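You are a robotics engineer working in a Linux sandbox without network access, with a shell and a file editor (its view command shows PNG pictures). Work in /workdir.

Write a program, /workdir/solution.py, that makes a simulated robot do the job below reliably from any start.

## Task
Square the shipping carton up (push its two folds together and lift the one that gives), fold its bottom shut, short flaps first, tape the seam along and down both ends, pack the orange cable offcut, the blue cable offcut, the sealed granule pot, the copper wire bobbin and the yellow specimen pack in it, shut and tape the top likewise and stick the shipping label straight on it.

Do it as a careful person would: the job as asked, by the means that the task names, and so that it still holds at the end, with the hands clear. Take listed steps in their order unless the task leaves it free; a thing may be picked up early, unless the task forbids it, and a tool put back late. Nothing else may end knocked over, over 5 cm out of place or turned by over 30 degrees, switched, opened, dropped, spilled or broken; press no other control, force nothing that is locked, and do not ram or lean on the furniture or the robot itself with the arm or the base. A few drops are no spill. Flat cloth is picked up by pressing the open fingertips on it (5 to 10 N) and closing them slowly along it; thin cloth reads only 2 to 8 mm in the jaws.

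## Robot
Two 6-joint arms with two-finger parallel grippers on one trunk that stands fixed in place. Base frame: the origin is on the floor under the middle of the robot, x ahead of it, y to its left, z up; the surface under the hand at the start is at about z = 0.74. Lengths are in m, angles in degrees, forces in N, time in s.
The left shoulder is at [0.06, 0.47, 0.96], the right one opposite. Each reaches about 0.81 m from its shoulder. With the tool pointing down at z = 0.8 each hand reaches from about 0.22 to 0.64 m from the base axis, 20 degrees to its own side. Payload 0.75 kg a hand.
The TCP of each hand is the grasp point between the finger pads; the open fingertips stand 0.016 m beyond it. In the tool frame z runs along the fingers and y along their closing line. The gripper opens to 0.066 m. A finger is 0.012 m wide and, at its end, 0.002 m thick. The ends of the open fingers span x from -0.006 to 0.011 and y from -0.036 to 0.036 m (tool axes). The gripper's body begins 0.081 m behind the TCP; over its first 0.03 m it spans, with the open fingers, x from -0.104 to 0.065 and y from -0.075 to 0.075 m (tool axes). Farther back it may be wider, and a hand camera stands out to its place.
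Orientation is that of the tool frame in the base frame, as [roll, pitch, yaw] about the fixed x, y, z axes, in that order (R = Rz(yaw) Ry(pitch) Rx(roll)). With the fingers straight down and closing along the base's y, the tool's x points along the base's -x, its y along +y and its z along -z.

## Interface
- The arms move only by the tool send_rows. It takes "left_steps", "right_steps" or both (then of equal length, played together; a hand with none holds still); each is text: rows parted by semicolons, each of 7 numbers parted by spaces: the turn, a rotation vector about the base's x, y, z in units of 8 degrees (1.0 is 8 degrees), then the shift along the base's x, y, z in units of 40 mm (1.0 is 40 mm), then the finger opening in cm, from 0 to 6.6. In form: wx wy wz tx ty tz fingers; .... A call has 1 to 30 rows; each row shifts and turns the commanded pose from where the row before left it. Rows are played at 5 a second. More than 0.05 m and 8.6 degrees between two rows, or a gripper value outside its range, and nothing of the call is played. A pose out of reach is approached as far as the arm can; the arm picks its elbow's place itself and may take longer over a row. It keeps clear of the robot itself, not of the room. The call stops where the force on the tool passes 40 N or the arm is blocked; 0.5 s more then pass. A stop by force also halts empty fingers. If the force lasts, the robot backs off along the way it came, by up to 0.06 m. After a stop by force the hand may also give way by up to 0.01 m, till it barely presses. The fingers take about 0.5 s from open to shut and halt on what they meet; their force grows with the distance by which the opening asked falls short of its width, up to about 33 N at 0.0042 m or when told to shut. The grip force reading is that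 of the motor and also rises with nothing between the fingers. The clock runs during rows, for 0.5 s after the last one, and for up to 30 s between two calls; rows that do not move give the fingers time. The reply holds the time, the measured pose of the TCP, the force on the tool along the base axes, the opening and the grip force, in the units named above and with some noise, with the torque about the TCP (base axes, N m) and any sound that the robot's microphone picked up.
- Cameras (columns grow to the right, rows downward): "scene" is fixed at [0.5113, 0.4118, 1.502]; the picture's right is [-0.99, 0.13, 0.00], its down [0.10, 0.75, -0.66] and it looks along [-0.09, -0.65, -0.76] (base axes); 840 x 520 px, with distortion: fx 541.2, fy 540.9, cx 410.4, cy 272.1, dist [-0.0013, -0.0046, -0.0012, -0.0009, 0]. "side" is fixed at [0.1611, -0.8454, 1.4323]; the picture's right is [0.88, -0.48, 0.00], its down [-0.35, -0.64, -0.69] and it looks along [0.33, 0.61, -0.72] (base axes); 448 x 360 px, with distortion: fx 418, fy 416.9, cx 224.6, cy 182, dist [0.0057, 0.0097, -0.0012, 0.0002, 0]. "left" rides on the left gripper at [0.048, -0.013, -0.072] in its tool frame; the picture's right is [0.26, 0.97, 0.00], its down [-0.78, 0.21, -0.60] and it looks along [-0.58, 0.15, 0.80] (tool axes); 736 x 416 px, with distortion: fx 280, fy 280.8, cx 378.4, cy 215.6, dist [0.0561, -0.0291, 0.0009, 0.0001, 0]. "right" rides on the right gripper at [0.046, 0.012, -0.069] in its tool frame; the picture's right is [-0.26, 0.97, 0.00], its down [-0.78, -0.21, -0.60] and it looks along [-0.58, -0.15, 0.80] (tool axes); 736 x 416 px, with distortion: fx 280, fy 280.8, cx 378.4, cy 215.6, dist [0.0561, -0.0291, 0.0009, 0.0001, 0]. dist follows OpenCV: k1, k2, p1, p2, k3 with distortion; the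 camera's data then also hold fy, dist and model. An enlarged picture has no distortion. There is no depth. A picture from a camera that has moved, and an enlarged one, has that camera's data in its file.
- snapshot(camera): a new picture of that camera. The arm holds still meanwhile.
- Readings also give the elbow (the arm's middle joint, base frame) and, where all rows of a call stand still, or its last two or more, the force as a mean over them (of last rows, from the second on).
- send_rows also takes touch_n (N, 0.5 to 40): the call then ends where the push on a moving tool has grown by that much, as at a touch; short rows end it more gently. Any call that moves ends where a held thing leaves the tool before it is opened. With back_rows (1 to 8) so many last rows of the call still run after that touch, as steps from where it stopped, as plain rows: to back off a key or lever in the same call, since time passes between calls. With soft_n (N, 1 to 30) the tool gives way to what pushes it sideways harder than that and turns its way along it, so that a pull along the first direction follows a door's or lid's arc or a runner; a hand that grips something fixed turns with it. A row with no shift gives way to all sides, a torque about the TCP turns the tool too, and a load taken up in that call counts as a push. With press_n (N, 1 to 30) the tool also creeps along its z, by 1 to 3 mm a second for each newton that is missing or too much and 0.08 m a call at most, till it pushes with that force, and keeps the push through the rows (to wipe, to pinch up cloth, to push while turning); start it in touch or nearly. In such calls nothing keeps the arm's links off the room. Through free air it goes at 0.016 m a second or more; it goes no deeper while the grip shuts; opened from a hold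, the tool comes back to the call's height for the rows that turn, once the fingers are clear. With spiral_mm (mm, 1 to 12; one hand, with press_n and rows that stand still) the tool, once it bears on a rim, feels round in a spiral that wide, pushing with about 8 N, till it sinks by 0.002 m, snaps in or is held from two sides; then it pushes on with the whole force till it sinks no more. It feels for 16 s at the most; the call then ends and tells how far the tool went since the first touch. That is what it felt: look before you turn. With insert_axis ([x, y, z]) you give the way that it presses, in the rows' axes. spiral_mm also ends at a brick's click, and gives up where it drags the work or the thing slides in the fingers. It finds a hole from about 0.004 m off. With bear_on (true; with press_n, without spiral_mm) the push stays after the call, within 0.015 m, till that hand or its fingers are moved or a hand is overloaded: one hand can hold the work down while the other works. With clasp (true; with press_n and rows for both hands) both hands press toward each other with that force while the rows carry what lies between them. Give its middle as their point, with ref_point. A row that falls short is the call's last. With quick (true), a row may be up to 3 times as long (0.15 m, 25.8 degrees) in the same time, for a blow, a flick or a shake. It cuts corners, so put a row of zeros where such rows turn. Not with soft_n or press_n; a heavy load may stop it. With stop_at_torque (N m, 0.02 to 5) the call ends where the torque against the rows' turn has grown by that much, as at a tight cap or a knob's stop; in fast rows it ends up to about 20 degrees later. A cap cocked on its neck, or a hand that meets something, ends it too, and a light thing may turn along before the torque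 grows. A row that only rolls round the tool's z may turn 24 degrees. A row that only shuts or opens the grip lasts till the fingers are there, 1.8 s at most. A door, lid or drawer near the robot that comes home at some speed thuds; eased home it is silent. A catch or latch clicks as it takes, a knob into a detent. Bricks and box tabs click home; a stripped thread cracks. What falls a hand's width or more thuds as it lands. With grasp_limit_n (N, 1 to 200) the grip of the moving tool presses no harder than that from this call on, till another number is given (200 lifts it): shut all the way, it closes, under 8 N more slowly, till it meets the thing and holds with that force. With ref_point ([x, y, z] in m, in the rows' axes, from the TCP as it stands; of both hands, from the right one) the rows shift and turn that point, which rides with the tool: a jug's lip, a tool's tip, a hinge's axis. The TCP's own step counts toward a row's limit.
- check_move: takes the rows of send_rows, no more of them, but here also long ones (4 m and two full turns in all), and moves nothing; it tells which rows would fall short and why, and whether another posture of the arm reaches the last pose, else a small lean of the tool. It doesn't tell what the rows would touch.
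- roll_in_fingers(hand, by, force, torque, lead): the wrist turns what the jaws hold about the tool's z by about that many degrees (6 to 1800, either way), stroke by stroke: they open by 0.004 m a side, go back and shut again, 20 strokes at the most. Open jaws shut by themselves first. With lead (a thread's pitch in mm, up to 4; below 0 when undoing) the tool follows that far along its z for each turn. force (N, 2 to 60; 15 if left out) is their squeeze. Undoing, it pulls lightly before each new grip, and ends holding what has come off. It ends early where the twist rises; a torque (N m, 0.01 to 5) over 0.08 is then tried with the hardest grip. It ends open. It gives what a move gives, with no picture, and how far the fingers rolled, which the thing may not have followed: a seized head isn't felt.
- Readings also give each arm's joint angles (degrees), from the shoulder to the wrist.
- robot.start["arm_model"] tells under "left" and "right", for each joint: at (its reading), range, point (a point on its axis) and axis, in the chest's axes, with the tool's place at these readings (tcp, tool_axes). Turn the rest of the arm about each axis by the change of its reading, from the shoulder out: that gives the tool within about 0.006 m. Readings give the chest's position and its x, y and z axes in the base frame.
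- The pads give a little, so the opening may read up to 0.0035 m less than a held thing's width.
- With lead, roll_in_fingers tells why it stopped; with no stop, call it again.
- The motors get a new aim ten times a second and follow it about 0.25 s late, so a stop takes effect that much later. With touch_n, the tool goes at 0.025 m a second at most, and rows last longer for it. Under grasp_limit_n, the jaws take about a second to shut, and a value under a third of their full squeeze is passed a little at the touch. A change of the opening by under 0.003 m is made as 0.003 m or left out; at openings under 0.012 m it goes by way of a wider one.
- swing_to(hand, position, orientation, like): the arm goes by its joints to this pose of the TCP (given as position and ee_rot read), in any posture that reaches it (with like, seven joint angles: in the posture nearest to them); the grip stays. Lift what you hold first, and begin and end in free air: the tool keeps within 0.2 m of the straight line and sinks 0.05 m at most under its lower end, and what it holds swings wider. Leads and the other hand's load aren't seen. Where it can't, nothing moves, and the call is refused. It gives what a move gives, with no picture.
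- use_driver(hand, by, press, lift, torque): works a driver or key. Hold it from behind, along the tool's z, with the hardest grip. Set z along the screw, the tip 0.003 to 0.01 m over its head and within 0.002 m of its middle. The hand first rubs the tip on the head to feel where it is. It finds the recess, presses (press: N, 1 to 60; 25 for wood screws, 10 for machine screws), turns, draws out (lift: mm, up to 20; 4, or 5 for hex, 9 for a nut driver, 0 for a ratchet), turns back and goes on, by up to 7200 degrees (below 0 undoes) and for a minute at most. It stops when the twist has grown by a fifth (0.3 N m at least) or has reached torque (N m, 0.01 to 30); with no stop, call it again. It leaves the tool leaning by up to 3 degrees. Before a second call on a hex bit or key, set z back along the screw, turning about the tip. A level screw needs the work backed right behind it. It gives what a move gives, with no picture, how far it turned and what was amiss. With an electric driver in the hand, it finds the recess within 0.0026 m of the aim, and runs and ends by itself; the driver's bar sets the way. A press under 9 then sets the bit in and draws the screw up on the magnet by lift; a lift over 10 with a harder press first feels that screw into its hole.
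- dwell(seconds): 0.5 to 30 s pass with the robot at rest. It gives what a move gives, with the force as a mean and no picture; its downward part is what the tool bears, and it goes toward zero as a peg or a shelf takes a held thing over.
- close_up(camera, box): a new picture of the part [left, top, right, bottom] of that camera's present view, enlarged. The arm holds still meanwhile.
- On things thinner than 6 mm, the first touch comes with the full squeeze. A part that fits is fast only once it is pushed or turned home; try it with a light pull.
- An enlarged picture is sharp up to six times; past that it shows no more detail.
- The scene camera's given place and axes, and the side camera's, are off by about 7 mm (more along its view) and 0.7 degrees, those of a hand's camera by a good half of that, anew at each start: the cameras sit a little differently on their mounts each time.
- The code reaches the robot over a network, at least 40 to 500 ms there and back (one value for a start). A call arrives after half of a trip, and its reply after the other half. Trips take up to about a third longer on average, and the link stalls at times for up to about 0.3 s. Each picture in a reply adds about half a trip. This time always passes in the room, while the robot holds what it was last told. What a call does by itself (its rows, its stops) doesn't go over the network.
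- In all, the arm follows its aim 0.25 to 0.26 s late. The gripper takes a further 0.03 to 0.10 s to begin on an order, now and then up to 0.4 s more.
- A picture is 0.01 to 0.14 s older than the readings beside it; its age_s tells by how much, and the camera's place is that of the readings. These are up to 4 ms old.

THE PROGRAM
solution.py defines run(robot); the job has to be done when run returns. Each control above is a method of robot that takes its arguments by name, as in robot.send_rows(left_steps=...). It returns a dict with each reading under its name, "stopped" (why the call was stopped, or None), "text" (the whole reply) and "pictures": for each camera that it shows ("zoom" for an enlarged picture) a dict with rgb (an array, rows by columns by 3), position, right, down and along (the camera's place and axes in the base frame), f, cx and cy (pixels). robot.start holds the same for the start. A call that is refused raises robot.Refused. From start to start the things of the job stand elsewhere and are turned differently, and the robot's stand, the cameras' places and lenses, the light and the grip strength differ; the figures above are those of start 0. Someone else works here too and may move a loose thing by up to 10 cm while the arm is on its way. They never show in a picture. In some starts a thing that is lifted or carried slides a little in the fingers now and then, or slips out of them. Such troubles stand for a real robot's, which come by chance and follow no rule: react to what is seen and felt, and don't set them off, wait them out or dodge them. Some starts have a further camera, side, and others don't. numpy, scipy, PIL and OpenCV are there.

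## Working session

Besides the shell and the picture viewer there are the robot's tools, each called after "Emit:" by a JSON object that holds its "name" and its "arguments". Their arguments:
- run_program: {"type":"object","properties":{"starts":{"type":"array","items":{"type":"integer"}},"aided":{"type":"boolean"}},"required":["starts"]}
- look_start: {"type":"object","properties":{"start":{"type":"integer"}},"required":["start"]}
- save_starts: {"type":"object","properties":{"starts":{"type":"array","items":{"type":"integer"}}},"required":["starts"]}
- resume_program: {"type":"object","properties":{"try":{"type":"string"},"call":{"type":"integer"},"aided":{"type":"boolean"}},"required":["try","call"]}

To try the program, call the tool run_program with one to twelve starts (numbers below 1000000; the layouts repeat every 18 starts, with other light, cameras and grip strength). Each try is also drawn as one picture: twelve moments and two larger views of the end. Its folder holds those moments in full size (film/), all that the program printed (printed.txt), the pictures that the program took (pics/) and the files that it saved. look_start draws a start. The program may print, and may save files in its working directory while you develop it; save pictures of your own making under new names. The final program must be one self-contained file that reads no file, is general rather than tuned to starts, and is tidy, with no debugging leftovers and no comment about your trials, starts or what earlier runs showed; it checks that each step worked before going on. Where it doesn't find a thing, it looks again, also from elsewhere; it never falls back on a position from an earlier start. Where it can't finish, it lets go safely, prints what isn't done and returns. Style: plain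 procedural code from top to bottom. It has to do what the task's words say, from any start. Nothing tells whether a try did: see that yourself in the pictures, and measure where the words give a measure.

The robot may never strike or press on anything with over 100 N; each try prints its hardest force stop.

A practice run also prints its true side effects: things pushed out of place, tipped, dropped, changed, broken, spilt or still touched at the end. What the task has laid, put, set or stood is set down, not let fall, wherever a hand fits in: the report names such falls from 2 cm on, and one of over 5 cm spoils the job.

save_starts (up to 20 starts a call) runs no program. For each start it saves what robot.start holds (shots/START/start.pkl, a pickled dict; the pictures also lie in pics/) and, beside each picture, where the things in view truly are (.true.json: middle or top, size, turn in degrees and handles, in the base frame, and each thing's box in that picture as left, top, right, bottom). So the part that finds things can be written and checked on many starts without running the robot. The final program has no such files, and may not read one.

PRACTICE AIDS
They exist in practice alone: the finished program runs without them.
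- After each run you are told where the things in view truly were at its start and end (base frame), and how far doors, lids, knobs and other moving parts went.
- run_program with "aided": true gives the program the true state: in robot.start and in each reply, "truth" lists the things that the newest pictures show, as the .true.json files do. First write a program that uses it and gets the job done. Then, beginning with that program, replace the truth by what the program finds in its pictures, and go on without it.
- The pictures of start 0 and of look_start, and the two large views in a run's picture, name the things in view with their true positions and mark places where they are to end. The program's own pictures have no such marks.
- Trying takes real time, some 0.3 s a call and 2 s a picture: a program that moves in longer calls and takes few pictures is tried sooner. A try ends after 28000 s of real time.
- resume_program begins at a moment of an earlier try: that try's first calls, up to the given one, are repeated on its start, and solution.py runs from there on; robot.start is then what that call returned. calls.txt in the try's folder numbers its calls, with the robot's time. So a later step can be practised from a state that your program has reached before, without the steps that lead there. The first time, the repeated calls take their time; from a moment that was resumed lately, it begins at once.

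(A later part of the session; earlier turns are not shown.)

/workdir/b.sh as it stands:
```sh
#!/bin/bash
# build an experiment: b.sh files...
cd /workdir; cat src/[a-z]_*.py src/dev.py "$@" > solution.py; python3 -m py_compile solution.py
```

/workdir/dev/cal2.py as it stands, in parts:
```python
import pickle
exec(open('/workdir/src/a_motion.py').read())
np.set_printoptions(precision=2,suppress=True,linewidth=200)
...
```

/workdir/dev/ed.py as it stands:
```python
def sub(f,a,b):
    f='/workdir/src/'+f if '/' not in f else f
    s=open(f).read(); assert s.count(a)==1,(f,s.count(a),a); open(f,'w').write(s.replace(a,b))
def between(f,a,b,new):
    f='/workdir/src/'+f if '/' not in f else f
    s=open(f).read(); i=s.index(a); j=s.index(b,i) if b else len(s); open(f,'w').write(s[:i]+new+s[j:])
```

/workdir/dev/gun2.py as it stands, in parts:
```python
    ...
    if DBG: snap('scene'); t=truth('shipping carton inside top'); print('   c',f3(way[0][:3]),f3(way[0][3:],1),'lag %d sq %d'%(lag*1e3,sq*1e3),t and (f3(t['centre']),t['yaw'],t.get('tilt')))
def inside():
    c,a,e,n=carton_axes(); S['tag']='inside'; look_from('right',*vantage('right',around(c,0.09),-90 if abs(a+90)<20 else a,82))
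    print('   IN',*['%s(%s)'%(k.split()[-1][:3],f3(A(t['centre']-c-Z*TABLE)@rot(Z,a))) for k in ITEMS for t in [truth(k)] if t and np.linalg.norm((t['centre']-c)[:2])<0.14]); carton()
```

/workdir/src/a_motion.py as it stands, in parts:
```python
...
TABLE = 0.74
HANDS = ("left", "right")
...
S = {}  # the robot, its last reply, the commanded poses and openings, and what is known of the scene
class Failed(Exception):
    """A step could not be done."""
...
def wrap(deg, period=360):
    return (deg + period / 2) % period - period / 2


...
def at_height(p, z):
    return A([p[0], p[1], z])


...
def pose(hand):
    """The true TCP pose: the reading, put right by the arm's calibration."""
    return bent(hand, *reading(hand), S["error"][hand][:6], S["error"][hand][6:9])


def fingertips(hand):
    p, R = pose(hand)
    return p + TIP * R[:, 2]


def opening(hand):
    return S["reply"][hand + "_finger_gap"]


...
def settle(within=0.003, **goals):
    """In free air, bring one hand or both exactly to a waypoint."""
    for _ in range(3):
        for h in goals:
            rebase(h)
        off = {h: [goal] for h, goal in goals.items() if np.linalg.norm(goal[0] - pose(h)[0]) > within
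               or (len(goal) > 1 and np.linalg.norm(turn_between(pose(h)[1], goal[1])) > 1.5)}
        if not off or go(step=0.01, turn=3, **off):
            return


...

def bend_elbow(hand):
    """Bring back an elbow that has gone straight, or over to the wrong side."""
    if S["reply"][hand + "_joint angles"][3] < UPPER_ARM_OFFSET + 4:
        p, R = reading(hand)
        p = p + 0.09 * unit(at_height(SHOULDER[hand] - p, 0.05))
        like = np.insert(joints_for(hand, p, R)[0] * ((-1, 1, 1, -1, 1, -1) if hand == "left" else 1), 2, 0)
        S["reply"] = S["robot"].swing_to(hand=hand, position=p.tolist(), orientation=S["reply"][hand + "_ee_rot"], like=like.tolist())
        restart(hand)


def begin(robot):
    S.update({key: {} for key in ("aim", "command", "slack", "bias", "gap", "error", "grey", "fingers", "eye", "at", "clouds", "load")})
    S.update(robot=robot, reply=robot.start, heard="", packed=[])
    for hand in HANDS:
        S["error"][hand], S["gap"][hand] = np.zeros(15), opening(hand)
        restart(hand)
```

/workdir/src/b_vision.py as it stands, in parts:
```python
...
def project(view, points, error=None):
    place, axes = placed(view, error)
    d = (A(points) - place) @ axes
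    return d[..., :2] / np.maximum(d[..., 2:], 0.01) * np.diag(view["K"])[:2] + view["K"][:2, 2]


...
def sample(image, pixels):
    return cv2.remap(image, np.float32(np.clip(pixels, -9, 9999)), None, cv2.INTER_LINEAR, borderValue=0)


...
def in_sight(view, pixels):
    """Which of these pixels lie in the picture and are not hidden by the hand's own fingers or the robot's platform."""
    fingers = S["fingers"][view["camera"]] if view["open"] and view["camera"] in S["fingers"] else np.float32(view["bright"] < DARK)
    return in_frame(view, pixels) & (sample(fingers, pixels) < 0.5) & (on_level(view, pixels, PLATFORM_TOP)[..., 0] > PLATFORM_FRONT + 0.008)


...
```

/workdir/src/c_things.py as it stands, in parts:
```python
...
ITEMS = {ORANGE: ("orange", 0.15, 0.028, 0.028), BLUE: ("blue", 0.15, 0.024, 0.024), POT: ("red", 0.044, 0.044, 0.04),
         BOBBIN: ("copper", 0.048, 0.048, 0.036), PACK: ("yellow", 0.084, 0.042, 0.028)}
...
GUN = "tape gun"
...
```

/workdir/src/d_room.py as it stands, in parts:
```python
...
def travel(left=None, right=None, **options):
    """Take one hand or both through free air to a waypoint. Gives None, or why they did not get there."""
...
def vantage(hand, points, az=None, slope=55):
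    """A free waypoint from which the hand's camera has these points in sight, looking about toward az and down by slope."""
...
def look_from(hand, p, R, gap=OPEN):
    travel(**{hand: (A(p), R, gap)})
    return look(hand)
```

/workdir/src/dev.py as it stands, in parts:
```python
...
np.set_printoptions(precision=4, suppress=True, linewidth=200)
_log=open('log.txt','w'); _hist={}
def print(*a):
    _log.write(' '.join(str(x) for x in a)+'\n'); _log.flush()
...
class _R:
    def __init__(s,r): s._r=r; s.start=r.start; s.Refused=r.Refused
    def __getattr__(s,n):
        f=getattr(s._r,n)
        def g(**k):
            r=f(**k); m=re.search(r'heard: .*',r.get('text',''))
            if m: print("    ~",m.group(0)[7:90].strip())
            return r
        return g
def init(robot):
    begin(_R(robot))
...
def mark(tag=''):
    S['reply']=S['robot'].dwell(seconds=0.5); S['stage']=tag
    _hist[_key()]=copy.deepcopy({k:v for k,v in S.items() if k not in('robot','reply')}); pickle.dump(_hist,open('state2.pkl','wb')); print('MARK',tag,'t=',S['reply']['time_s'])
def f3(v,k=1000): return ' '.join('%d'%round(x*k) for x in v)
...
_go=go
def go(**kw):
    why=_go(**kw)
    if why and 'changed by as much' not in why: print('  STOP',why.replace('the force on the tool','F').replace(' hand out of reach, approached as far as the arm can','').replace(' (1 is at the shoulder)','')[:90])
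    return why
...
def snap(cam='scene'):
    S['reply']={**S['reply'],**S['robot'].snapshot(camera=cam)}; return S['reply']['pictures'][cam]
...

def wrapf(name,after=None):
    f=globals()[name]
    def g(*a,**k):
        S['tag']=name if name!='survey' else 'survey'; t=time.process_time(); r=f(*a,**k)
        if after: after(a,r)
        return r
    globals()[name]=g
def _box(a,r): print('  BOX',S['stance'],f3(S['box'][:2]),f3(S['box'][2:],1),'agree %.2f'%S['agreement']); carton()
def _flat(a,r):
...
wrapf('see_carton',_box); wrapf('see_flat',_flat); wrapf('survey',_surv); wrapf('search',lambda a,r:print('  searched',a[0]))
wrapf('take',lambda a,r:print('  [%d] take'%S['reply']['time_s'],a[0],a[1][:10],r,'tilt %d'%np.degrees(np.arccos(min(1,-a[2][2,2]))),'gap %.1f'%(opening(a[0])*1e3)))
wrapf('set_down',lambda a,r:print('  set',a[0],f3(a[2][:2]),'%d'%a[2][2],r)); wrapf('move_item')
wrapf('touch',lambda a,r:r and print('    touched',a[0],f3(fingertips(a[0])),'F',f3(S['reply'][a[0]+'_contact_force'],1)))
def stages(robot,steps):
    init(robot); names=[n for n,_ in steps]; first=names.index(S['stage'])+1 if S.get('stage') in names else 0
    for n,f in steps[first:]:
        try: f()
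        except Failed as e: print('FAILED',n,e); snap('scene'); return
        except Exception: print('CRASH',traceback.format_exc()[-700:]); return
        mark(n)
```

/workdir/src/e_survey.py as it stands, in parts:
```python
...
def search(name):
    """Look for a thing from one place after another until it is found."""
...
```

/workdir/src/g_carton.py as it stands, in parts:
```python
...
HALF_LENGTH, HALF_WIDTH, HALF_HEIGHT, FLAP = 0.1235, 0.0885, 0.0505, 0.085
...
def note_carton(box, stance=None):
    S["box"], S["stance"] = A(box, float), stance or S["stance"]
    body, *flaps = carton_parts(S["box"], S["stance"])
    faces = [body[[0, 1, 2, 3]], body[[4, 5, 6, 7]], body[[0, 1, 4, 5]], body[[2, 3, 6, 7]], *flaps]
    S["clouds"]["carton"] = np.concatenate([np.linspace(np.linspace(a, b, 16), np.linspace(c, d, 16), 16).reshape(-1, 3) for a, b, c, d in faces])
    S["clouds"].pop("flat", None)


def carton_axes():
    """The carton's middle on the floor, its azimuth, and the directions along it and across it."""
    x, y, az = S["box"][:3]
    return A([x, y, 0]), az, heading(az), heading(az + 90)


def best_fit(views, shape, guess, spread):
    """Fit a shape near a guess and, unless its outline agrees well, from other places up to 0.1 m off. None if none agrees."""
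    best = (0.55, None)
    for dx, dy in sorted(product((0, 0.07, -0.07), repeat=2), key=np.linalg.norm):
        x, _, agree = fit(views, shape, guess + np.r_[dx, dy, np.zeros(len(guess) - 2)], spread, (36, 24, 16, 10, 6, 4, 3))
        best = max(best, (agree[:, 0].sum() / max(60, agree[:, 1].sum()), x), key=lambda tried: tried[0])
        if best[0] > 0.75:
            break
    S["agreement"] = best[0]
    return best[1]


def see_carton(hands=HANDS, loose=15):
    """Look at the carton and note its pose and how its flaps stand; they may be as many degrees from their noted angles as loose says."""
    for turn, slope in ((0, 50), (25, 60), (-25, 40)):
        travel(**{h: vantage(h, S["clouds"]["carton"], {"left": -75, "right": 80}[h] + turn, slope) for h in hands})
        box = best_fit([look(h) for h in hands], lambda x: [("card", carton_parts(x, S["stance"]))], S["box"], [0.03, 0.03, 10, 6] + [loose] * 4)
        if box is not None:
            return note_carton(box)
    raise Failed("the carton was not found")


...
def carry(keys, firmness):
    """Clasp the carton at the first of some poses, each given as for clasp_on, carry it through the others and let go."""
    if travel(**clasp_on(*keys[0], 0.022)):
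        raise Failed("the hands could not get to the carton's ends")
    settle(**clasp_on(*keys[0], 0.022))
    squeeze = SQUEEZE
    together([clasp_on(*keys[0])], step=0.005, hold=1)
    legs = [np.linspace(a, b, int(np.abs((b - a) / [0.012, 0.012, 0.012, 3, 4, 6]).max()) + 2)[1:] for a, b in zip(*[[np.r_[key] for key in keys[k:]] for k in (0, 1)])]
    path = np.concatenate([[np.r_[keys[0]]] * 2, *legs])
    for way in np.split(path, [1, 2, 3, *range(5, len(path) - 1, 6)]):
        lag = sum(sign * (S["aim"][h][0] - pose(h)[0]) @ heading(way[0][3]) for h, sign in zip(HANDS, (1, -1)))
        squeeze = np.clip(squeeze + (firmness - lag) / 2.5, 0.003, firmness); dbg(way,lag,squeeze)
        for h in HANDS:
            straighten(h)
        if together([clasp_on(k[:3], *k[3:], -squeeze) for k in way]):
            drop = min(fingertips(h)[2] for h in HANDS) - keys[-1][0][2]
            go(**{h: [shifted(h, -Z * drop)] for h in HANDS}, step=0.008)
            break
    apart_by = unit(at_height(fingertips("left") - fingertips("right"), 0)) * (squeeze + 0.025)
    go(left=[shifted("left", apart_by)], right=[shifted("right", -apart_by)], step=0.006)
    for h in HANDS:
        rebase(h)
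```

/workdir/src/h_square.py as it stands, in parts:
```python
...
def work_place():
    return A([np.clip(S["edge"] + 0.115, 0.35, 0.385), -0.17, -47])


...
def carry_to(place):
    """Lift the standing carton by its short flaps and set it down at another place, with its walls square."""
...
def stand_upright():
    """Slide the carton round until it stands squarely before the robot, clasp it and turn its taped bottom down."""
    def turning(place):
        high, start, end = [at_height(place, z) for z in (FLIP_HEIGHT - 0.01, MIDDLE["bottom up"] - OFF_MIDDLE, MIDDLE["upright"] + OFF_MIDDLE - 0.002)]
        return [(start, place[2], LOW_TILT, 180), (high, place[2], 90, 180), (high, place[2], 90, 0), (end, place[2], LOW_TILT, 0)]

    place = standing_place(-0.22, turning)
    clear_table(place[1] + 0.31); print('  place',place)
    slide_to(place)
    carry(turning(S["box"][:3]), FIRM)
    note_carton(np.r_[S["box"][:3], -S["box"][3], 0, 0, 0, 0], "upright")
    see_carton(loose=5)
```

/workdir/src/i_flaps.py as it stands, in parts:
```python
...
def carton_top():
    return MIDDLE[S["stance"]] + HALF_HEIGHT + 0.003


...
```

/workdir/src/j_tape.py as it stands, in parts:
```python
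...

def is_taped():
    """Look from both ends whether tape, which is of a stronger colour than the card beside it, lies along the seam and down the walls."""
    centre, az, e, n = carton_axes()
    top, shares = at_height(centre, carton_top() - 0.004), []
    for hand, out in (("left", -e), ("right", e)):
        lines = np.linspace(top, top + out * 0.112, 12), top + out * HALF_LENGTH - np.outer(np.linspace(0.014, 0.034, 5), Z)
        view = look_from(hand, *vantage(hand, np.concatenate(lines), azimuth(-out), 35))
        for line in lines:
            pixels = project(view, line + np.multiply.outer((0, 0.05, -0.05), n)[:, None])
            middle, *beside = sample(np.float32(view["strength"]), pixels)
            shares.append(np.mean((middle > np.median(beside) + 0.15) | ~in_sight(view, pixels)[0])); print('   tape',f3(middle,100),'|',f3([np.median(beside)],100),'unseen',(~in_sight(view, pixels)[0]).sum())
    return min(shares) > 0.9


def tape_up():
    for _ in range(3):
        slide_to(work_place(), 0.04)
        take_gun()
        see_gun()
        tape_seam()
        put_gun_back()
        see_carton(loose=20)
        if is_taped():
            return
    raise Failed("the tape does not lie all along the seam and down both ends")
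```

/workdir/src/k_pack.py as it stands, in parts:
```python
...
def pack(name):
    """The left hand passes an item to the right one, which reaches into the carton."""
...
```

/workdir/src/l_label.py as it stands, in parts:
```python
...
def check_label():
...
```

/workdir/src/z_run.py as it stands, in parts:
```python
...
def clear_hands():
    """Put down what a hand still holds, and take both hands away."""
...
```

```bash
cd /workdir && cat runs/088*/log.txt | cut -c1-130
```

```text
resumed 080_start5 0.2728 longs2
None [56.8, 52.8, 0.0, 7.2, 4.9, 109.0, -17.5] [0.3603, -0.018, 1.0478] [-2.2, 4.2, -6.9] time_s: 1470.2 left_position: [0.3603, -
None [56.8, 52.4, 0.0, 8.4, 4.9, 108.4, -17.6] [0.3603, -0.0184, 1.0468] [-2.0, 3.3, -5.4] time_s: 1471.1 left_position: [0.3603, 
None [56.8, 52.3, 0.0, 8.5, 4.9, 108.4, -17.6] [0.3602, -0.0184, 1.0469] [-1.3, 3.3, -6.4] time_s: 1472.0 left_position: [0.3602, 
None [56.8, 52.0, 0.0, 9.1, 4.9, 108.0, -17.6] [0.3603, -0.0185, 1.0471] [-1.1, 2.3, -4.9] time_s: 1472.8 left_position: [0.3603, 
None [56.8, 51.4, 0.0, 7.5, 4.8, 108.5, -17.9] [0.3596, -0.0174, 1.0608] [1.3, -3.0, 1.7] time_s: 1473.7 left_position: [0.3596, -
None [56.8, 53.3, 0.0, 2.8, 5.0, 112.8, -17.8] [0.355, -0.0103, 1.0632] [12.6, -20.7, 16.2] time_s: 1475.0 left_position: [0.355, 
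None [56.8, 53.4, 0.0, 2.8, 5.0, 114.4, -17.8] [0.3524, -0.0056, 1.0613] [14.4, -21.0, 16.3] time_s: 1476.2 left_position: [0.3524
None [56.8, 53.4, 0.0, 2.9, 5.0, 114.4, -17.8] [0.3524, -0.0055, 1.061] [13.8, -21.3, 15.6] time_s: 1477.5 left_position: [0.3524,
None [56.8, 53.4, 0.0, 2.9, 5.0, 114.4, -17.8] [0.3525, -0.0055, 1.0608] [13.7, -20.3, 16.0] time_s: 1478.8 left_position: [0.3525
None [56.8, 53.5, 0.0, 2.9, 5.0, 114.4, -17.8] [0.3524, -0.0055, 1.0605] [13.0, -21.4, 16.0] time_s: 1480.0 left_position: [0.3524
```

```bash
cd /workdir && cp -r src src_bak1 && python3 - <<'P'
exec(open('dev/ed.py').read())
import re
between('a_motion.py','def bend_elbow','def begin','')
sub('d_room.py','''        for h in goals:
            bend_elbow(h)
''','')
# strip inline debugging
sub('g_carton.py','    S["agreement"] = best[0]\n','')
sub('g_carton.py','; dbg(way,lag,squeeze)','')
for f in ('h_square.py','i_flaps.py','j_tape.py','k_pack.py','l_label.py'):
    s=open('src/'+f).read()
    s=re.sub(r"; (show|print)\(.*",'',s)
    s=re.sub(r"\n +(show|where)\(.*",'',s)
    open('src/'+f,'w').write(s)
sub('g_carton.py','''S["box"], [0.03, 0.03, 10, 6] + [loose] * 4)''','''S["box"], spread)''')
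sub('g_carton.py','''    for turn, slope in ((0, 50), (25, 60), (-25, 40)):
        travel(**{h: vantage(h, S["clouds"]["carton"]''','''    spread = [0.03, 0.03, 10, 0.3 if S["stance"] == "upright" else 6] + [loose] * 4
    for turn, slope in ((0, 50), (25, 60), (-25, 40)):
        travel(**{h: vantage(h, S["clouds"]["carton"]''')
between('j_tape.py','def is_taped','def tape_up','''def shows_tape(hand, *lines):
    """Look from a hand's end of the carton whether tape, which is of a stronger colour than the card beside it, lies all along these lines."""
    _, az, _, n = carton_axes()
    view, shares = look_from(hand, *vantage(hand, np.concatenate(lines), az + 180 * (hand == "right"), 35)), []
    for line in lines:
        pixels = project(view, line + np.multiply.outer((0, 0.05, -0.05), n)[:, None])
        middle, *beside = sample(np.float32(view["strength"]), pixels)
        shares.append(np.mean((middle > np.median(beside) + 0.15) | ~in_sight(view, pixels)[0]))
    return min(shares) > 0.9


def is_taped():
    centre, _, e, _ = carton_axes()
    top = at_height(centre, carton_top() - 0.004)
    return all(shows_tape(hand, np.linspace(top, top + out * 0.112, 12), top + out * HALF_LENGTH - np.outer(np.linspace(0.014, 0.034, 5), Z))
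               for hand, out in (("left", -e), ("right", e)))


''')
sub('h_square.py','''    note_carton(np.r_[S["box"][:3], -S["box"][3], 0, 0, 0, 0], "upright")
    see_carton(loose=5)
''','''    note_carton(np.r_[S["box"][:3], np.zeros(5)], "upright")
    see_carton(loose=5)
    centre, _, e, _ = carton_axes()
    if not any(shows_tape(h, centre + side * e * HALF_LENGTH + np.outer(TABLE + np.linspace(0.018, 0.034, 5), Z)) for h, side in zip(HANDS, (-1, 1))):
        raise Failed("the carton does not stand on its taped bottom")
''')
P
diff -r src src_bak1 | grep '^[<>]' | cut -c1-200 | head -120; grep -n "show(\|print(\|dbg\|where(" src/[a-z]_*.py
```

```text
> def bend_elbow(hand):
>     """Bring back an elbow that has gone straight, or over to the wrong side."""
>     if S["reply"][hand + "_joint angles"][3] < UPPER_ARM_OFFSET + 4:
>         p, R = reading(hand)
>         p = p + 0.09 * unit(at_height(SHOULDER[hand] - p, 0.05))
>         like = np.insert(joints_for(hand, p, R)[0] * ((-1, 1, 1, -1, 1, -1) if hand == "left" else 1), 2, 0)
>         S["reply"] = S["robot"].swing_to(hand=hand, position=p.tolist(), orientation=S["reply"][hand + "_ee_rot"], like=like.tolist())
>         restart(hand)
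> 
> 
>         for h in goals:
>             bend_elbow(h)
>     S["agreement"] = best[0]
<     spread = [0.03, 0.03, 10, 0.3 if S["stance"] == "upright" else 6] + [loose] * 4
<         box = best_fit([look(h) for h in hands], lambda x: [("card", carton_parts(x, S["stance"]))], S["box"], spread)
>         box = best_fit([look(h) for h in hands], lambda x: [("card", carton_parts(x, S["stance"]))], S["box"], [0.03, 0.03, 10, 6] + [loose] * 4)
<         squeeze = np.clip(squeeze + (firmness - lag) / 2.5, 0.003, firmness)
>         squeeze = np.clip(squeeze + (firmness - lag) / 2.5, 0.003, firmness); dbg(way,lag,squeeze)
<         move("right", *way, step=0.008, turn=2)
>         move("right", *way, step=0.008, turn=2); print('  spot',f3(spot),'to',f3(target[:2]),'%d'%target[2])
>     show('push')
<     move("right", *[(start + SHORT_WALL * (swing(w) - swing(2)) - 0.006 * swing(w),) for w in range(4, 75, 2)])
>     move("right", *[(start + SHORT_WALL * (swing(w) - swing(2)) - 0.006 * swing(w),) for w in range(4, 75, 2)]); show(74,'right')
<     move("right", *[(p + R[:, 1] * np.sign(R[2, 1]) * (gap - 0.013) / 2, R, gap) for gap in (0.019, 0.025, 0.032)], hold=2)
>     move("right", *[(p + R[:, 1] * np.sign(R[2, 1]) * (gap - 0.013) / 2, R, gap) for gap in (0.019, 0.025, 0.032)], hold=2); show('fork','right')
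<     move("right", *on_top(84, 84, depth), step=0.004, hold=2)
<     move("left", shifted("left", -e * 0.06 + Z * 0.03), shifted("left", -e * 0.14 + Z * 0.1), step=0.025)
<     move("right", *on_top(84, 133, depth))
>     move("right", *on_top(84, 84, depth), step=0.004, hold=2); show(80,'right')
>     move("left", shifted("left", -e * 0.06 + Z * 0.03), shifted("left", -e * 0.14 + Z * 0.1), step=0.025); show('gone','right')
>     move("right", *on_top(84, 133, depth)); show(136,'right')
<     move("right", *on_top(133, 90, 0.006))
>     move("right", *on_top(133, 90, 0.006)); show(90,'right')
<     clear_table(place[1] + 0.31)
>     clear_table(place[1] + 0.31); print('  place',place)
<     note_carton(np.r_[S["box"][:3], np.zeros(5)], "upright")
>     note_carton(np.r_[S["box"][:3], -S["box"][3], 0, 0, 0, 0], "upright")
<     centre, _, e, _ = carton_axes()
<     if not any(shows_tape(h, centre + side * e * HALF_LENGTH + np.outer(TABLE + np.linspace(0.018, 0.034, 5), Z)) for h, side in zip(HANDS, (-1, 1))):
<         raise Failed("the carton does not stand on its taped bottom")
<         jammed = bend(a, b) or sum((pose(h)[0] - S["aim"][h][0]) @ way for h, way in ways.items()) > 0.042
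>         jammed = bend(a, b) or sum((pose(h)[0] - S["aim"][h][0]) @ way for h, way in ways.items()) > 0.042; show(int(b)) if b>last-1 or jammed else None
>         show('bent')
>         where(points[-1])
<         move("left", tip_at(holding(0, 15), R), step=0.006, hold=1)
>         move("left", tip_at(holding(0, 15), R), step=0.006, hold=1); show('hold','left')
< def shows_tape(hand, *lines):
<     """Look from a hand's end of the carton whether tape, which is of a stronger colour than the card beside it, lies all along these lines."""
<     _, az, _, n = carton_axes()
<     view, shares = look_from(hand, *vantage(hand, np.concatenate(lines), az + 180 * (hand == "right"), 35)), []
<     for line in lines:
<         pixels = project(view, line + np.multiply.outer((0, 0.05, -0.05), n)[:, None])
<         middle, *beside = sample(np.float32(view["strength"]), pixels)
<         shares.append(np.mean((middle > np.median(beside) + 0.15) | ~in_sight(view, pixels)[0]))
<     return min(shares) > 0.9
< 
< 
<     centre, _, e, _ = carton_axes()
<     top = at_height(centre, carton_top() - 0.004)
<     return all(shows_tape(hand, np.linspace(top, top + out * 0.112, 12), top + out * HALF_LENGTH - np.outer(np.linspace(0.014, 0.034, 5), Z))
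<                for hand, out in (("left", -e), ("right", e)))
>     """Look from both ends whether tape, which is of a stronger colour than the card beside it, lies along the seam and down the walls."""
>     centre, az, e, n = carton_axes()
>     top, shares = at_height(centre, carton_top() - 0.004), []
>     for hand, out in (("left", -e), ("right", e)):
>         lines = np.linspace(top, top + out * 0.112, 12), top + out * HALF_LENGTH - np.outer(np.linspace(0.014, 0.034, 5), Z)
>         view = look_from(hand, *vantage(hand, np.concatenate(lines), azimuth(-out), 35))
>         for line in lines:
>             pixels = project(view, line + np.multiply.outer((0, 0.05, -0.05), n)[:, None])
>             middle, *beside = sample(np.float32(view["strength"]), pixels)
>             shares.append(np.mean((middle > np.median(beside) + 0.15) | ~in_sight(view, pixels)[0])); print('   tape',f3(middle,100),'|',f3([np.median(beside)],100),'unseen',(~in_sight(view, pixels)
>     return min(shares) > 0.9
<             move("right", point, step=0.008, turn=3)
>             move("right", point, step=0.008, turn=3); show('in','right')
<             touch("right", -Z * 0.015, 12)
>             touch("right", -Z * 0.015, 12); show('down','right')
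<             x, _, agree = fit([view], lambda x: [("white", [p + part @ R.T for part in held_label(x, way)])], hanging, (0.006, 0.006, 8, 10, 10), (24, 16, 10, 6, 4, 3))
>             x, _, agree = fit([view], lambda x: [("white", [p + part @ R.T for part in held_label(x, way)])], hanging, (0.006, 0.006, 8, 10, 10), (24, 16, 10, 6, 4, 3)); print('  held',way,f3(x[:2])
<         place = refine([view], lambda x: [("white", [frame(*x, top)(sheet)])], goal)
>         place = refine([view], lambda x: [("white", [frame(*x, top)(sheet)])], goal); print('  label',place,goal)
src/c_things.py:25:        pixels = np.argwhere(labels == 1 + np.argmax(stats[1:, 4]))[:, ::-1] + [left, top]
src/c_things.py:162:    return np.where((cv2.dilate(own, np.ones((25, 25))) > 0.3) & (cv2.dilate(other, np.ones((7, 7))) < 0.3), votes, np.float32(-1))
src/c_things.py:215:    paper = np.float32(np.where(bare, -1, np.nan_to_num(warm) > 0.025))
src/h_square.py:167:        print('  gaps',*['%.1f'%(opening(h)*1e3) for h in HANDS])
src/z_run.py:56:            print("Stopped, since %s. Not done: %s." % (trouble, ", ".join(what for what, _ in steps[done:])))
src/z_run.py:59:        print("The carton is packed, taped and labelled.")
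src/z_run.py:63:        print("The hands could not be taken away: %s" % trouble)
```

```bash
cd /workdir && python3 - <<'P'
exec(open('dev/ed.py').read())
sub('h_square.py',"""        print('  gaps',*['%.1f'%(opening(h)*1e3) for h in HANDS])\n""",'')
sub('dev.py','''    def __getattr__(s,n):
        f=getattr(s._r,n)
        def g(**k):
            r=f(**k); m=re.search(r'heard: .*',r.get('text',''))
            if m: print("    ~",m.group(0)[7:90].strip())
''','''    def __getattr__(s,n):
        f=getattr(s._r,n)
        def g(**k):
            r=f(**k); m=re.search(r'heard: .*',r.get('text','')); _n[0]+=1
            if m and 'ripping' not in m.group(0): print("    ~",_n[0],m.group(0)[7:90].strip())
            elif m: _tr.write('   rip x%d\\n'%m.group(0).count('ripping'))
''')
sub('dev.py',"_log=open('log.txt','w'); _hist={}","_log=open('log.txt','w'); _tr=open('trace.txt','w'); _hist={}; _n=[0]\nimport sys")
sub('dev.py','''    why=_go(**kw)
    if why and 'changed by as much' not in why: print('  STOP',why''','''    why=_go(**kw); fr=sys._getframe(1); ch=[]
    while fr and len(ch)<3 and fr.f_code.co_name not in('stages','run'):
        if fr.f_code.co_name not in('g','move','together','<lambda>','<listcomp>','<genexpr>'): ch.append('%s:%d'%(fr.f_code.co_name,fr.f_lineno))
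        fr=fr.f_back
    r=S['reply']; _tr.write('%d t%d %s '%(_n[0],r['time_s'],'<'.join(ch))+' '.join(f"{h[0]}({f3(fingertips(h))}) e({f3(pose(h)[0]-S['aim'][h][0])}) F({f3(r[h+'_contact_force'],1)}) g{opening(h)*1e3:.1f}" for h in HANDS if kw.get(h))+(' STOP '+why[:70] if why else '')+'\\n'); _tr.flush()
    if why and 'changed by as much' not in why: print('  STOP',_n[0],ch[0].split(':')[0],ch[1:2],why''')
sub('dev.py',"print('MARK',tag,'t=',S['reply']['time_s'])","print('MARK',tag,'call',_n[0],'t=',S['reply']['time_s'])")
sub('dev.py','''def wrapf(name''','''_fit=fit
def fit(*a,**k):
    r=_fit(*a,**k); S['agreement']=r[2][:,0].sum()/max(60,r[2][:,1].sum()); S['lastfit']=(r[0],r[2].sum(0)); return r
def wrapf(name''')
sub('dev.py',"print('  BOX',S['stance']","print('  BOX',_n[0],S['stance']")
sub('dev.py',"print('  [%d] take'%S['reply']['time_s']","print('  [%d] take'%_n[0]")
sub('dev.py','''def stages(''','''wrapf('see_gun',lambda a,r:print('  GUN',_n[0],f3(S['gun'][:2],1),f3(S['gun'][2:]),S['lastfit'][1]))
wrapf('shows_tape',lambda a,r:r or print('  NO TAPE',_n[0],a[0]))
wrapf('take_label',lambda a,r:print('  HELD',_n[0],r[0],f3(r[1][:2]),f3(r[1][2:],1),S['lastfit'][1]))
wrapf('put_in',lambda a,r:r or print('  NOT IN',_n[0],a[0]))
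wrapf('draw_near',lambda a,r:print('  drew',_n[0],a[0],a[1]))
wrapf('bend_pair',lambda a,r:r or print('  JAM',_n[0]))
def stages(''')
sub('dev.py',"except Failed as e: print('FAILED',n,e); snap('scene'); return","except Failed as e: print('FAILED',n,_n[0],e); snap('scene'); return")
P
cat > dev/s1.py <<'E'
def lab():
    t=S_TRUTH.get('shipping label'); c=S_TRUTH.get('shipping carton')
    if t and c: print('   L',t['centre'],'off',wrap(t['yaw']-c['yaw'],90),'tilt',t['tilt'],t['foot_top_z'])
STEPS=[('survey',survey),('opened',square_up),('stood',stand_bottom_up),('atwork',lambda:carry_to(work_place())),
 ('longs',shut_flaps),('pics',tape_up),('upright',stand_upright),*[('p'+k.split()[0],lambda k=k:pack(k)) for k in ITEMS],('atwork2',lambda:(carry_to(work_place()),inside())),('longs2',shut_flaps),('pics2',tape_up),
 ('label',stick_label),('end',lambda:(check_label(),lab()))]
_drag=drag_flat
def drag_flat(goal): mark('cleared'); print('goal',goal); _drag(goal); mark('dragged')
def run(robot): stages(robot,STEPS); clear_hands()
E
python3 - <<'P'
s=open('/workdir/dev/gun2.py').read()
i=s.index('def inside()')
open('/workdir/dev/s1.py','r+').write(s[i:]+open('/workdir/dev/s1.py').read())
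P
./b.sh dev/s1.py; python3 -c "import pyflakes" 2>&1; cat src/[a-z]_*.py > /tmp/final.py; wc /tmp/final.py
```

```text
Traceback (most recent call last):
  File "<string>", line 1, in <module>
    import pyflakes
ModuleNotFoundError: No module named 'pyflakes'
 1821 11762 86243 /tmp/final.py
```

Emit:
{"name": "run_program", "arguments": {"starts": [3,4,6,7,9,10,11,12,14,15,16,17], "aided": true}}

```text
start 3: the program ran to its end; ended at 108 s after 61 calls; force stops 0; side effects: none; picture: runs/089_start3/film.png
truly, at the start (base frame, m): shipping carton middle [0.362, -0.08, 0.742], turned -89.0 degrees; orange cable offcut middle [0.452, 0.087, 0.754], turned 176.0 degrees; shipping carton inside top [0.317, -0.08, 0.828], turned -89.0 degrees; blue cable offcut middle [0.359, 0.176, 0.752], turned 23.0 degrees; sealed granule pot middle [0.311, 0.283, 0.76], turned 16.0 degrees; copper wire bobbin middle [0.636, 0.252, 0.758], turned 179.0 degrees; yellow specimen pack middle [0.434, 0.341, 0.754], turned 131.0 degrees; shipping label middle [0.594, 0.145, 0.815], turned -104.0 degrees; shipping carton left bottom flap middle [0.272, -0.046, 0.749], turned to 0.0 degrees (shut 90.0, open 0.0); shipping carton front bottom flap middle [0.268, -0.081, 0.742], turned to 0.0 degrees (shut 90.0, open 0.0); shipping carton left wall middle [0.362, -0.045, 0.749], turned to 2.0 degrees (shut 90.0, open 0.0); label feeder middle [0.619, 0.139, 0.777], turned -104.0 degrees; shipping carton back bottom flap middle [0.27, -0.251, 0.752], turned to 0.0 degrees (shut 90.0, open 0.0); shipping carton left top flap middle [0.452, -0.044, 0.749], turned to 0.0 degrees (shut 90.0, open 0.0); shipping carton back wall middle [0.364, -0.25, 0.752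], turned to 178.0 degrees (shut 90.0, open 0.0); shipping carton front top flap middle [0.456, -0.079, 0.742], turned to 0.0 degrees (shut 90.0, open 0.0)
truly, at the end (base frame, m): shipping carton middle [0.362, -0.08, 0.742], turned -89.0 degrees; orange cable offcut middle [0.452, 0.087, 0.754], turned 176.0 degrees; shipping carton inside top [0.317, -0.08, 0.828], turned -89.0 degrees; blue cable offcut middle [0.359, 0.176, 0.752], turned 23.0 degrees; sealed granule pot middle [0.311, 0.283, 0.76], turned 16.0 degrees; copper wire bobbin middle [0.636, 0.252, 0.758], turned 179.0 degrees; yellow specimen pack middle [0.434, 0.341, 0.754], turned 131.0 degrees; shipping label middle [0.594, 0.145, 0.815], turned -104.0 degrees; shipping carton right bottom flap middle [0.274, -0.286, 0.745], turned to -0.0 degrees (shut 90.0, open 0.0); shipping carton right wall middle [0.364, -0.285, 0.745], turned to 2.0 degrees (shut 90.0, open 0.0); shipping carton back bottom flap middle [0.27, -0.251, 0.752], turned to 0.0 degrees (shut 90.0, open 0.0)
truly, parts that move: shipping carton left bottom flap turns from 90 (shut) to 0 (open) degrees: 0 at the start, 0 to 0 on the way, 0 at the end; shipping carton front bottom flap turns from 90 (shut) to 0 (open) degrees: 0 at the start, 0 to 0 on the way, 0 at the end; shipping carton left wall turns from 90 (shut) to 0 (open) degrees: 2 at the start, 2 to 2 on the way, 2 at the end; shipping carton back bottom flap turns from 90 (shut) to 0 (open) degrees: 0 at the start, 0 to 0 on the way, 0 at the end; shipping carton left top flap turns from 90 (shut) to 0 (open) degrees: 0 at the start, 0 to 0 on the way, 0 at the end; shipping carton back wall turns from 90 (shut) to 0 (open) degrees: 178 at the start, 178 to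 178 on the way, 178 at the end; shipping carton front top flap turns from 90 (shut) to 0 (open) degrees: 0 at the start, 0 to 0 on the way, 0 at the end; shipping carton right bottom flap turns from 90 (shut) to 0 (open) degrees: -0 at the start, -0 to -0 on the way, -0 at the end

start 4: the program ran to its end; ended at 452 s after 170 calls; force stops 1, the hardest at 40 N; side effects: none; picture: runs/089_start4/film.png
truly, at the start (base frame, m): shipping carton middle [0.389, -0.189, 0.742], turned -69.0 degrees; orange cable offcut middle [0.416, 0.021, 0.754], turned 178.0 degrees; shipping carton inside top [0.347, -0.205, 0.828], turned -69.0 degrees; blue cable offcut middle [0.347, 0.099, 0.752], turned -3.0 degrees; sealed granule pot middle [0.447, 0.284, 0.76], turned -5.0 degrees; copper wire bobbin middle [0.384, 0.203, 0.758], turned -173.0 degrees; yellow specimen pack middle [0.263, 0.245, 0.754], turned 167.0 degrees; shipping label middle [0.552, 0.039, 0.815], turned -86.0 degrees; shipping carton left wall middle [0.376, -0.156, 0.749], turned to 2.0 degrees (shut 90.0, open 0.0); shipping carton left bottom flap middle [0.292, -0.188, 0.749], turned to 0.0 degrees (shut 90.0, open 0.0); shipping carton front bottom flap middle [0.301, -0.223, 0.742], turned to 0.0 degrees (shut 90.0, open 0.0); shipping carton left top flap middle [0.46, -0.124, 0.749], turned to 0.0 degrees (shut 90.0, open 0.0); shipping carton front top flap middle [0.477, -0.155, 0.742], turned to 0.0 degrees (shut 90.0, open 0.0); shipping carton back wall middle [0.45, -0.347, 0.752], turned to 178.0 degrees (shut 90.0, open 0.0); shipping carton back bottom flap middle [0.362, -0.381, 0.752], turned to 0.0 degrees (shut 90.0, open 0.0); label feeder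 middle [0.578, 0.041, 0.777], turned -86.0 degrees
truly, at the end (base frame, m): shipping carton middle [0.346, -0.187, 0.742], turned -96.0 degrees; orange cable offcut middle [0.392, 0.325, 0.754], turned -151.0 degrees; shipping carton inside top [0.302, -0.182, 0.828], turned -96.0 degrees; blue cable offcut middle [0.347, 0.099, 0.752], turned -3.0 degrees; sealed granule pot middle [0.447, 0.284, 0.76], turned -5.0 degrees; copper wire bobbin middle [0.384, 0.203, 0.758], turned -173.0 degrees; yellow specimen pack middle [0.263, 0.245, 0.754], turned 167.0 degrees; shipping label middle [0.552, 0.039, 0.815], turned -86.0 degrees; shipping carton right wall middle [0.333, -0.309, 0.829], turned to 89.5 degrees (shut 90.0, open 0.0); shipping carton right bottom flap middle [0.244, -0.299, 0.828], turned to 0.4 degrees (shut 90.0, open 0.0); shipping carton right top flap middle [0.423, -0.318, 0.828], turned to 0.2 degrees (shut 90.0, open 0.0); red tape gun middle [0.487, -0.588, 0.769], turned -18.0 degrees; shipping carton back wall middle [0.346, -0.188, 0.915], turned to 90.5 degrees (shut 90.0, open 0.0); shipping carton back bottom flap middle [0.253, -0.178, 0.916], turned to -0.1 degrees (shut 90.0, open 0.0); shipping carton back top flap middle [0.439, -0.198, 0.915], turned to 0.1 degrees (shut 90.0, open 0.0); shipping carton left bottom flap middle [0.27, -0.056, 0.829], turned to -0.5 degrees (shut 90.0, open 0.0)
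truly, parts that move: shipping carton left wall turns from 90 (shut) to 0 (open) degrees: 2 at the start, 2 to 135 on the way, 89.5 at the end; shipping carton left bottom flap turns from 90 (shut) to 0 (open) degrees: 0 at the start, -0.6 to 0 on the way, -0.5 at the end; shipping carton front bottom flap turns from 90 (shut) to 0 (open) degrees: 0 at the start, 0 to 0.5 on the way, 0.5 at the end; shipping carton left top flap turns from 90 (shut) to 0 (open) degrees: 0 at the start, -0.5 to 0 on the way, -0.5 at the end; shipping carton front top flap turns from 90 (shut) to 0 (open) degrees: 0 at the start, 0 to 0.7 on the way, 0.6 at the end; shipping carton back wall turns from 90 (shut) to 0 (open) degrees: 178 at the start, 45 to 178 on the way, 90.5 at the end; shipping carton back bottom flap turns from 90 (shut) to 0 (open) degrees: 0 at the start, -0.2 to 0.4 on the way, -0.1 at the end; shipping carton right bottom flap turns from 90 (shut) to 0 (open) degrees: -0 at the start, -0.1 to 0.5 on the way, 0.4 at the end

start 6: the program ran to its end; ended at 1629 s after 683 calls; force stops 5, the hardest at 43 N; side effects: none; picture: runs/089_start6/film.png
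truly, at the start (base frame, m): shipping carton middle [0.44, -0.115, 0.742], turned -90.0 degrees; orange cable offcut middle [0.373, 0.044, 0.754], turned 6.0 degrees; shipping carton inside top [0.395, -0.115, 0.828], turned -90.0 degrees; blue cable offcut middle [0.484, 0.292, 0.752], turned 167.0 degrees; sealed granule pot middle [0.31, 0.147, 0.76], turned -115.0 degrees; copper wire bobbin middle [0.416, 0.216, 0.758], turned 125.0 degrees; yellow specimen pack middle [0.455, 0.121, 0.754], turned -104.0 degrees; shipping label middle [0.56, 0.1, 0.815], turned -90.0 degrees; label feeder middle [0.586, 0.1, 0.777], turned -90.0 degrees; shipping carton left bottom flap middle [0.35, -0.08, 0.749], turned to 0.0 degrees (shut 90.0, open 0.0); shipping carton front bottom flap middle [0.346, -0.115, 0.742], turned to 0.0 degrees (shut 90.0, open 0.0); shipping carton left wall middle [0.44, -0.08, 0.749], turned to 2.0 degrees (shut 90.0, open 0.0); shipping carton back bottom flap middle [0.346, -0.285, 0.752], turned to 0.0 degrees (shut 90.0, open 0.0); shipping carton right bottom flap middle [0.35, -0.32, 0.745], turned to -0.0 degrees (shut 90.0, open 0.0); shipping carton back wall middle [0.44, -0.285, 0.752], turned to 178.0 degrees (shut 90.0, open 0.0); shipping carton left top flap middle [0.53, -0.08, 0.749], turned to 0.0 degrees (shut 90.0, open 0.0)
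truly, at the end (base frame, m): shipping carton middle [0.434, -0.097, 0.792], turned -49.0 degrees; orange cable offcut middle [0.387, -0.112, 0.76], turned 134.0 degrees; shipping carton inside top [0.369, -0.155, 0.748], turned -49.0 degrees; blue cable offcut middle [0.313, -0.178, 0.759], turned -53.0 degrees; sealed granule pot middle [0.368, -0.167, 0.763], turned 134.0 degrees; copper wire bobbin middle [0.369, -0.164, 0.801], turned 16.0 degrees; yellow specimen pack middle [0.317, -0.106, 0.761], turned 42.0 degrees; shipping label middle [0.56, 0.1, 0.815], turned -90.0 degrees; red tape gun middle [0.461, -0.53, 0.769], turned 12.0 degrees; shipping carton back top flap middle [0.337, -0.185, 0.843], turned to 90.4 degrees (shut 90.0, open 0.0); shipping carton right top flap middle [0.421, -0.214, 0.837], turned to 93.2 degrees (shut 90.0, open 0.0); shipping carton back wall middle [0.305, -0.213, 0.792], turned to 90.5 degrees (shut 90.0, open 0.0)
truly, parts that move: shipping carton left bottom flap turns from 90 (shut) to 0 (open) degrees: 0 at the start, -28.5 to 144 on the way, 89.7 at the end; shipping carton front bottom flap turns from 90 (shut) to 0 (open) degrees: 0 at the start, 0 to 90.3 on the way, 90 at the end; shipping carton left wall turns from 90 (shut) to 0 (open) degrees: 2 at the start, 2 to 135 on the way, 89.5 at the end; shipping carton back bottom flap turns from 90 (shut) to 0 (open) degrees: 0 at the start, 0 to 90.3 on the way, 90 at the end; shipping carton right bottom flap turns from 90 (shut) to 0 (open) degrees: -0 at the start, -33.3 to 148.7 on the way, 89.8 at the end; shipping carton back wall turns from 90 (shut) to 0 (open) degrees: 178 at the start, 45 to 178 on the way, 90.5 at the end; shipping carton left top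 flap turns from 90 (shut) to 0 (open) degrees: 0 at the start, -24.8 to 137.3 on the way, 92.3 at the end; shipping carton right wall turns from 90 (shut) to 0 (open) degrees: 2 at the start, 2 to 135 on the way, 89.5 at the end

start 7: the program ran to its end; ended at 1558 s after 647 calls; force stops 0; side effects: none; picture: runs/089_start7/film.png
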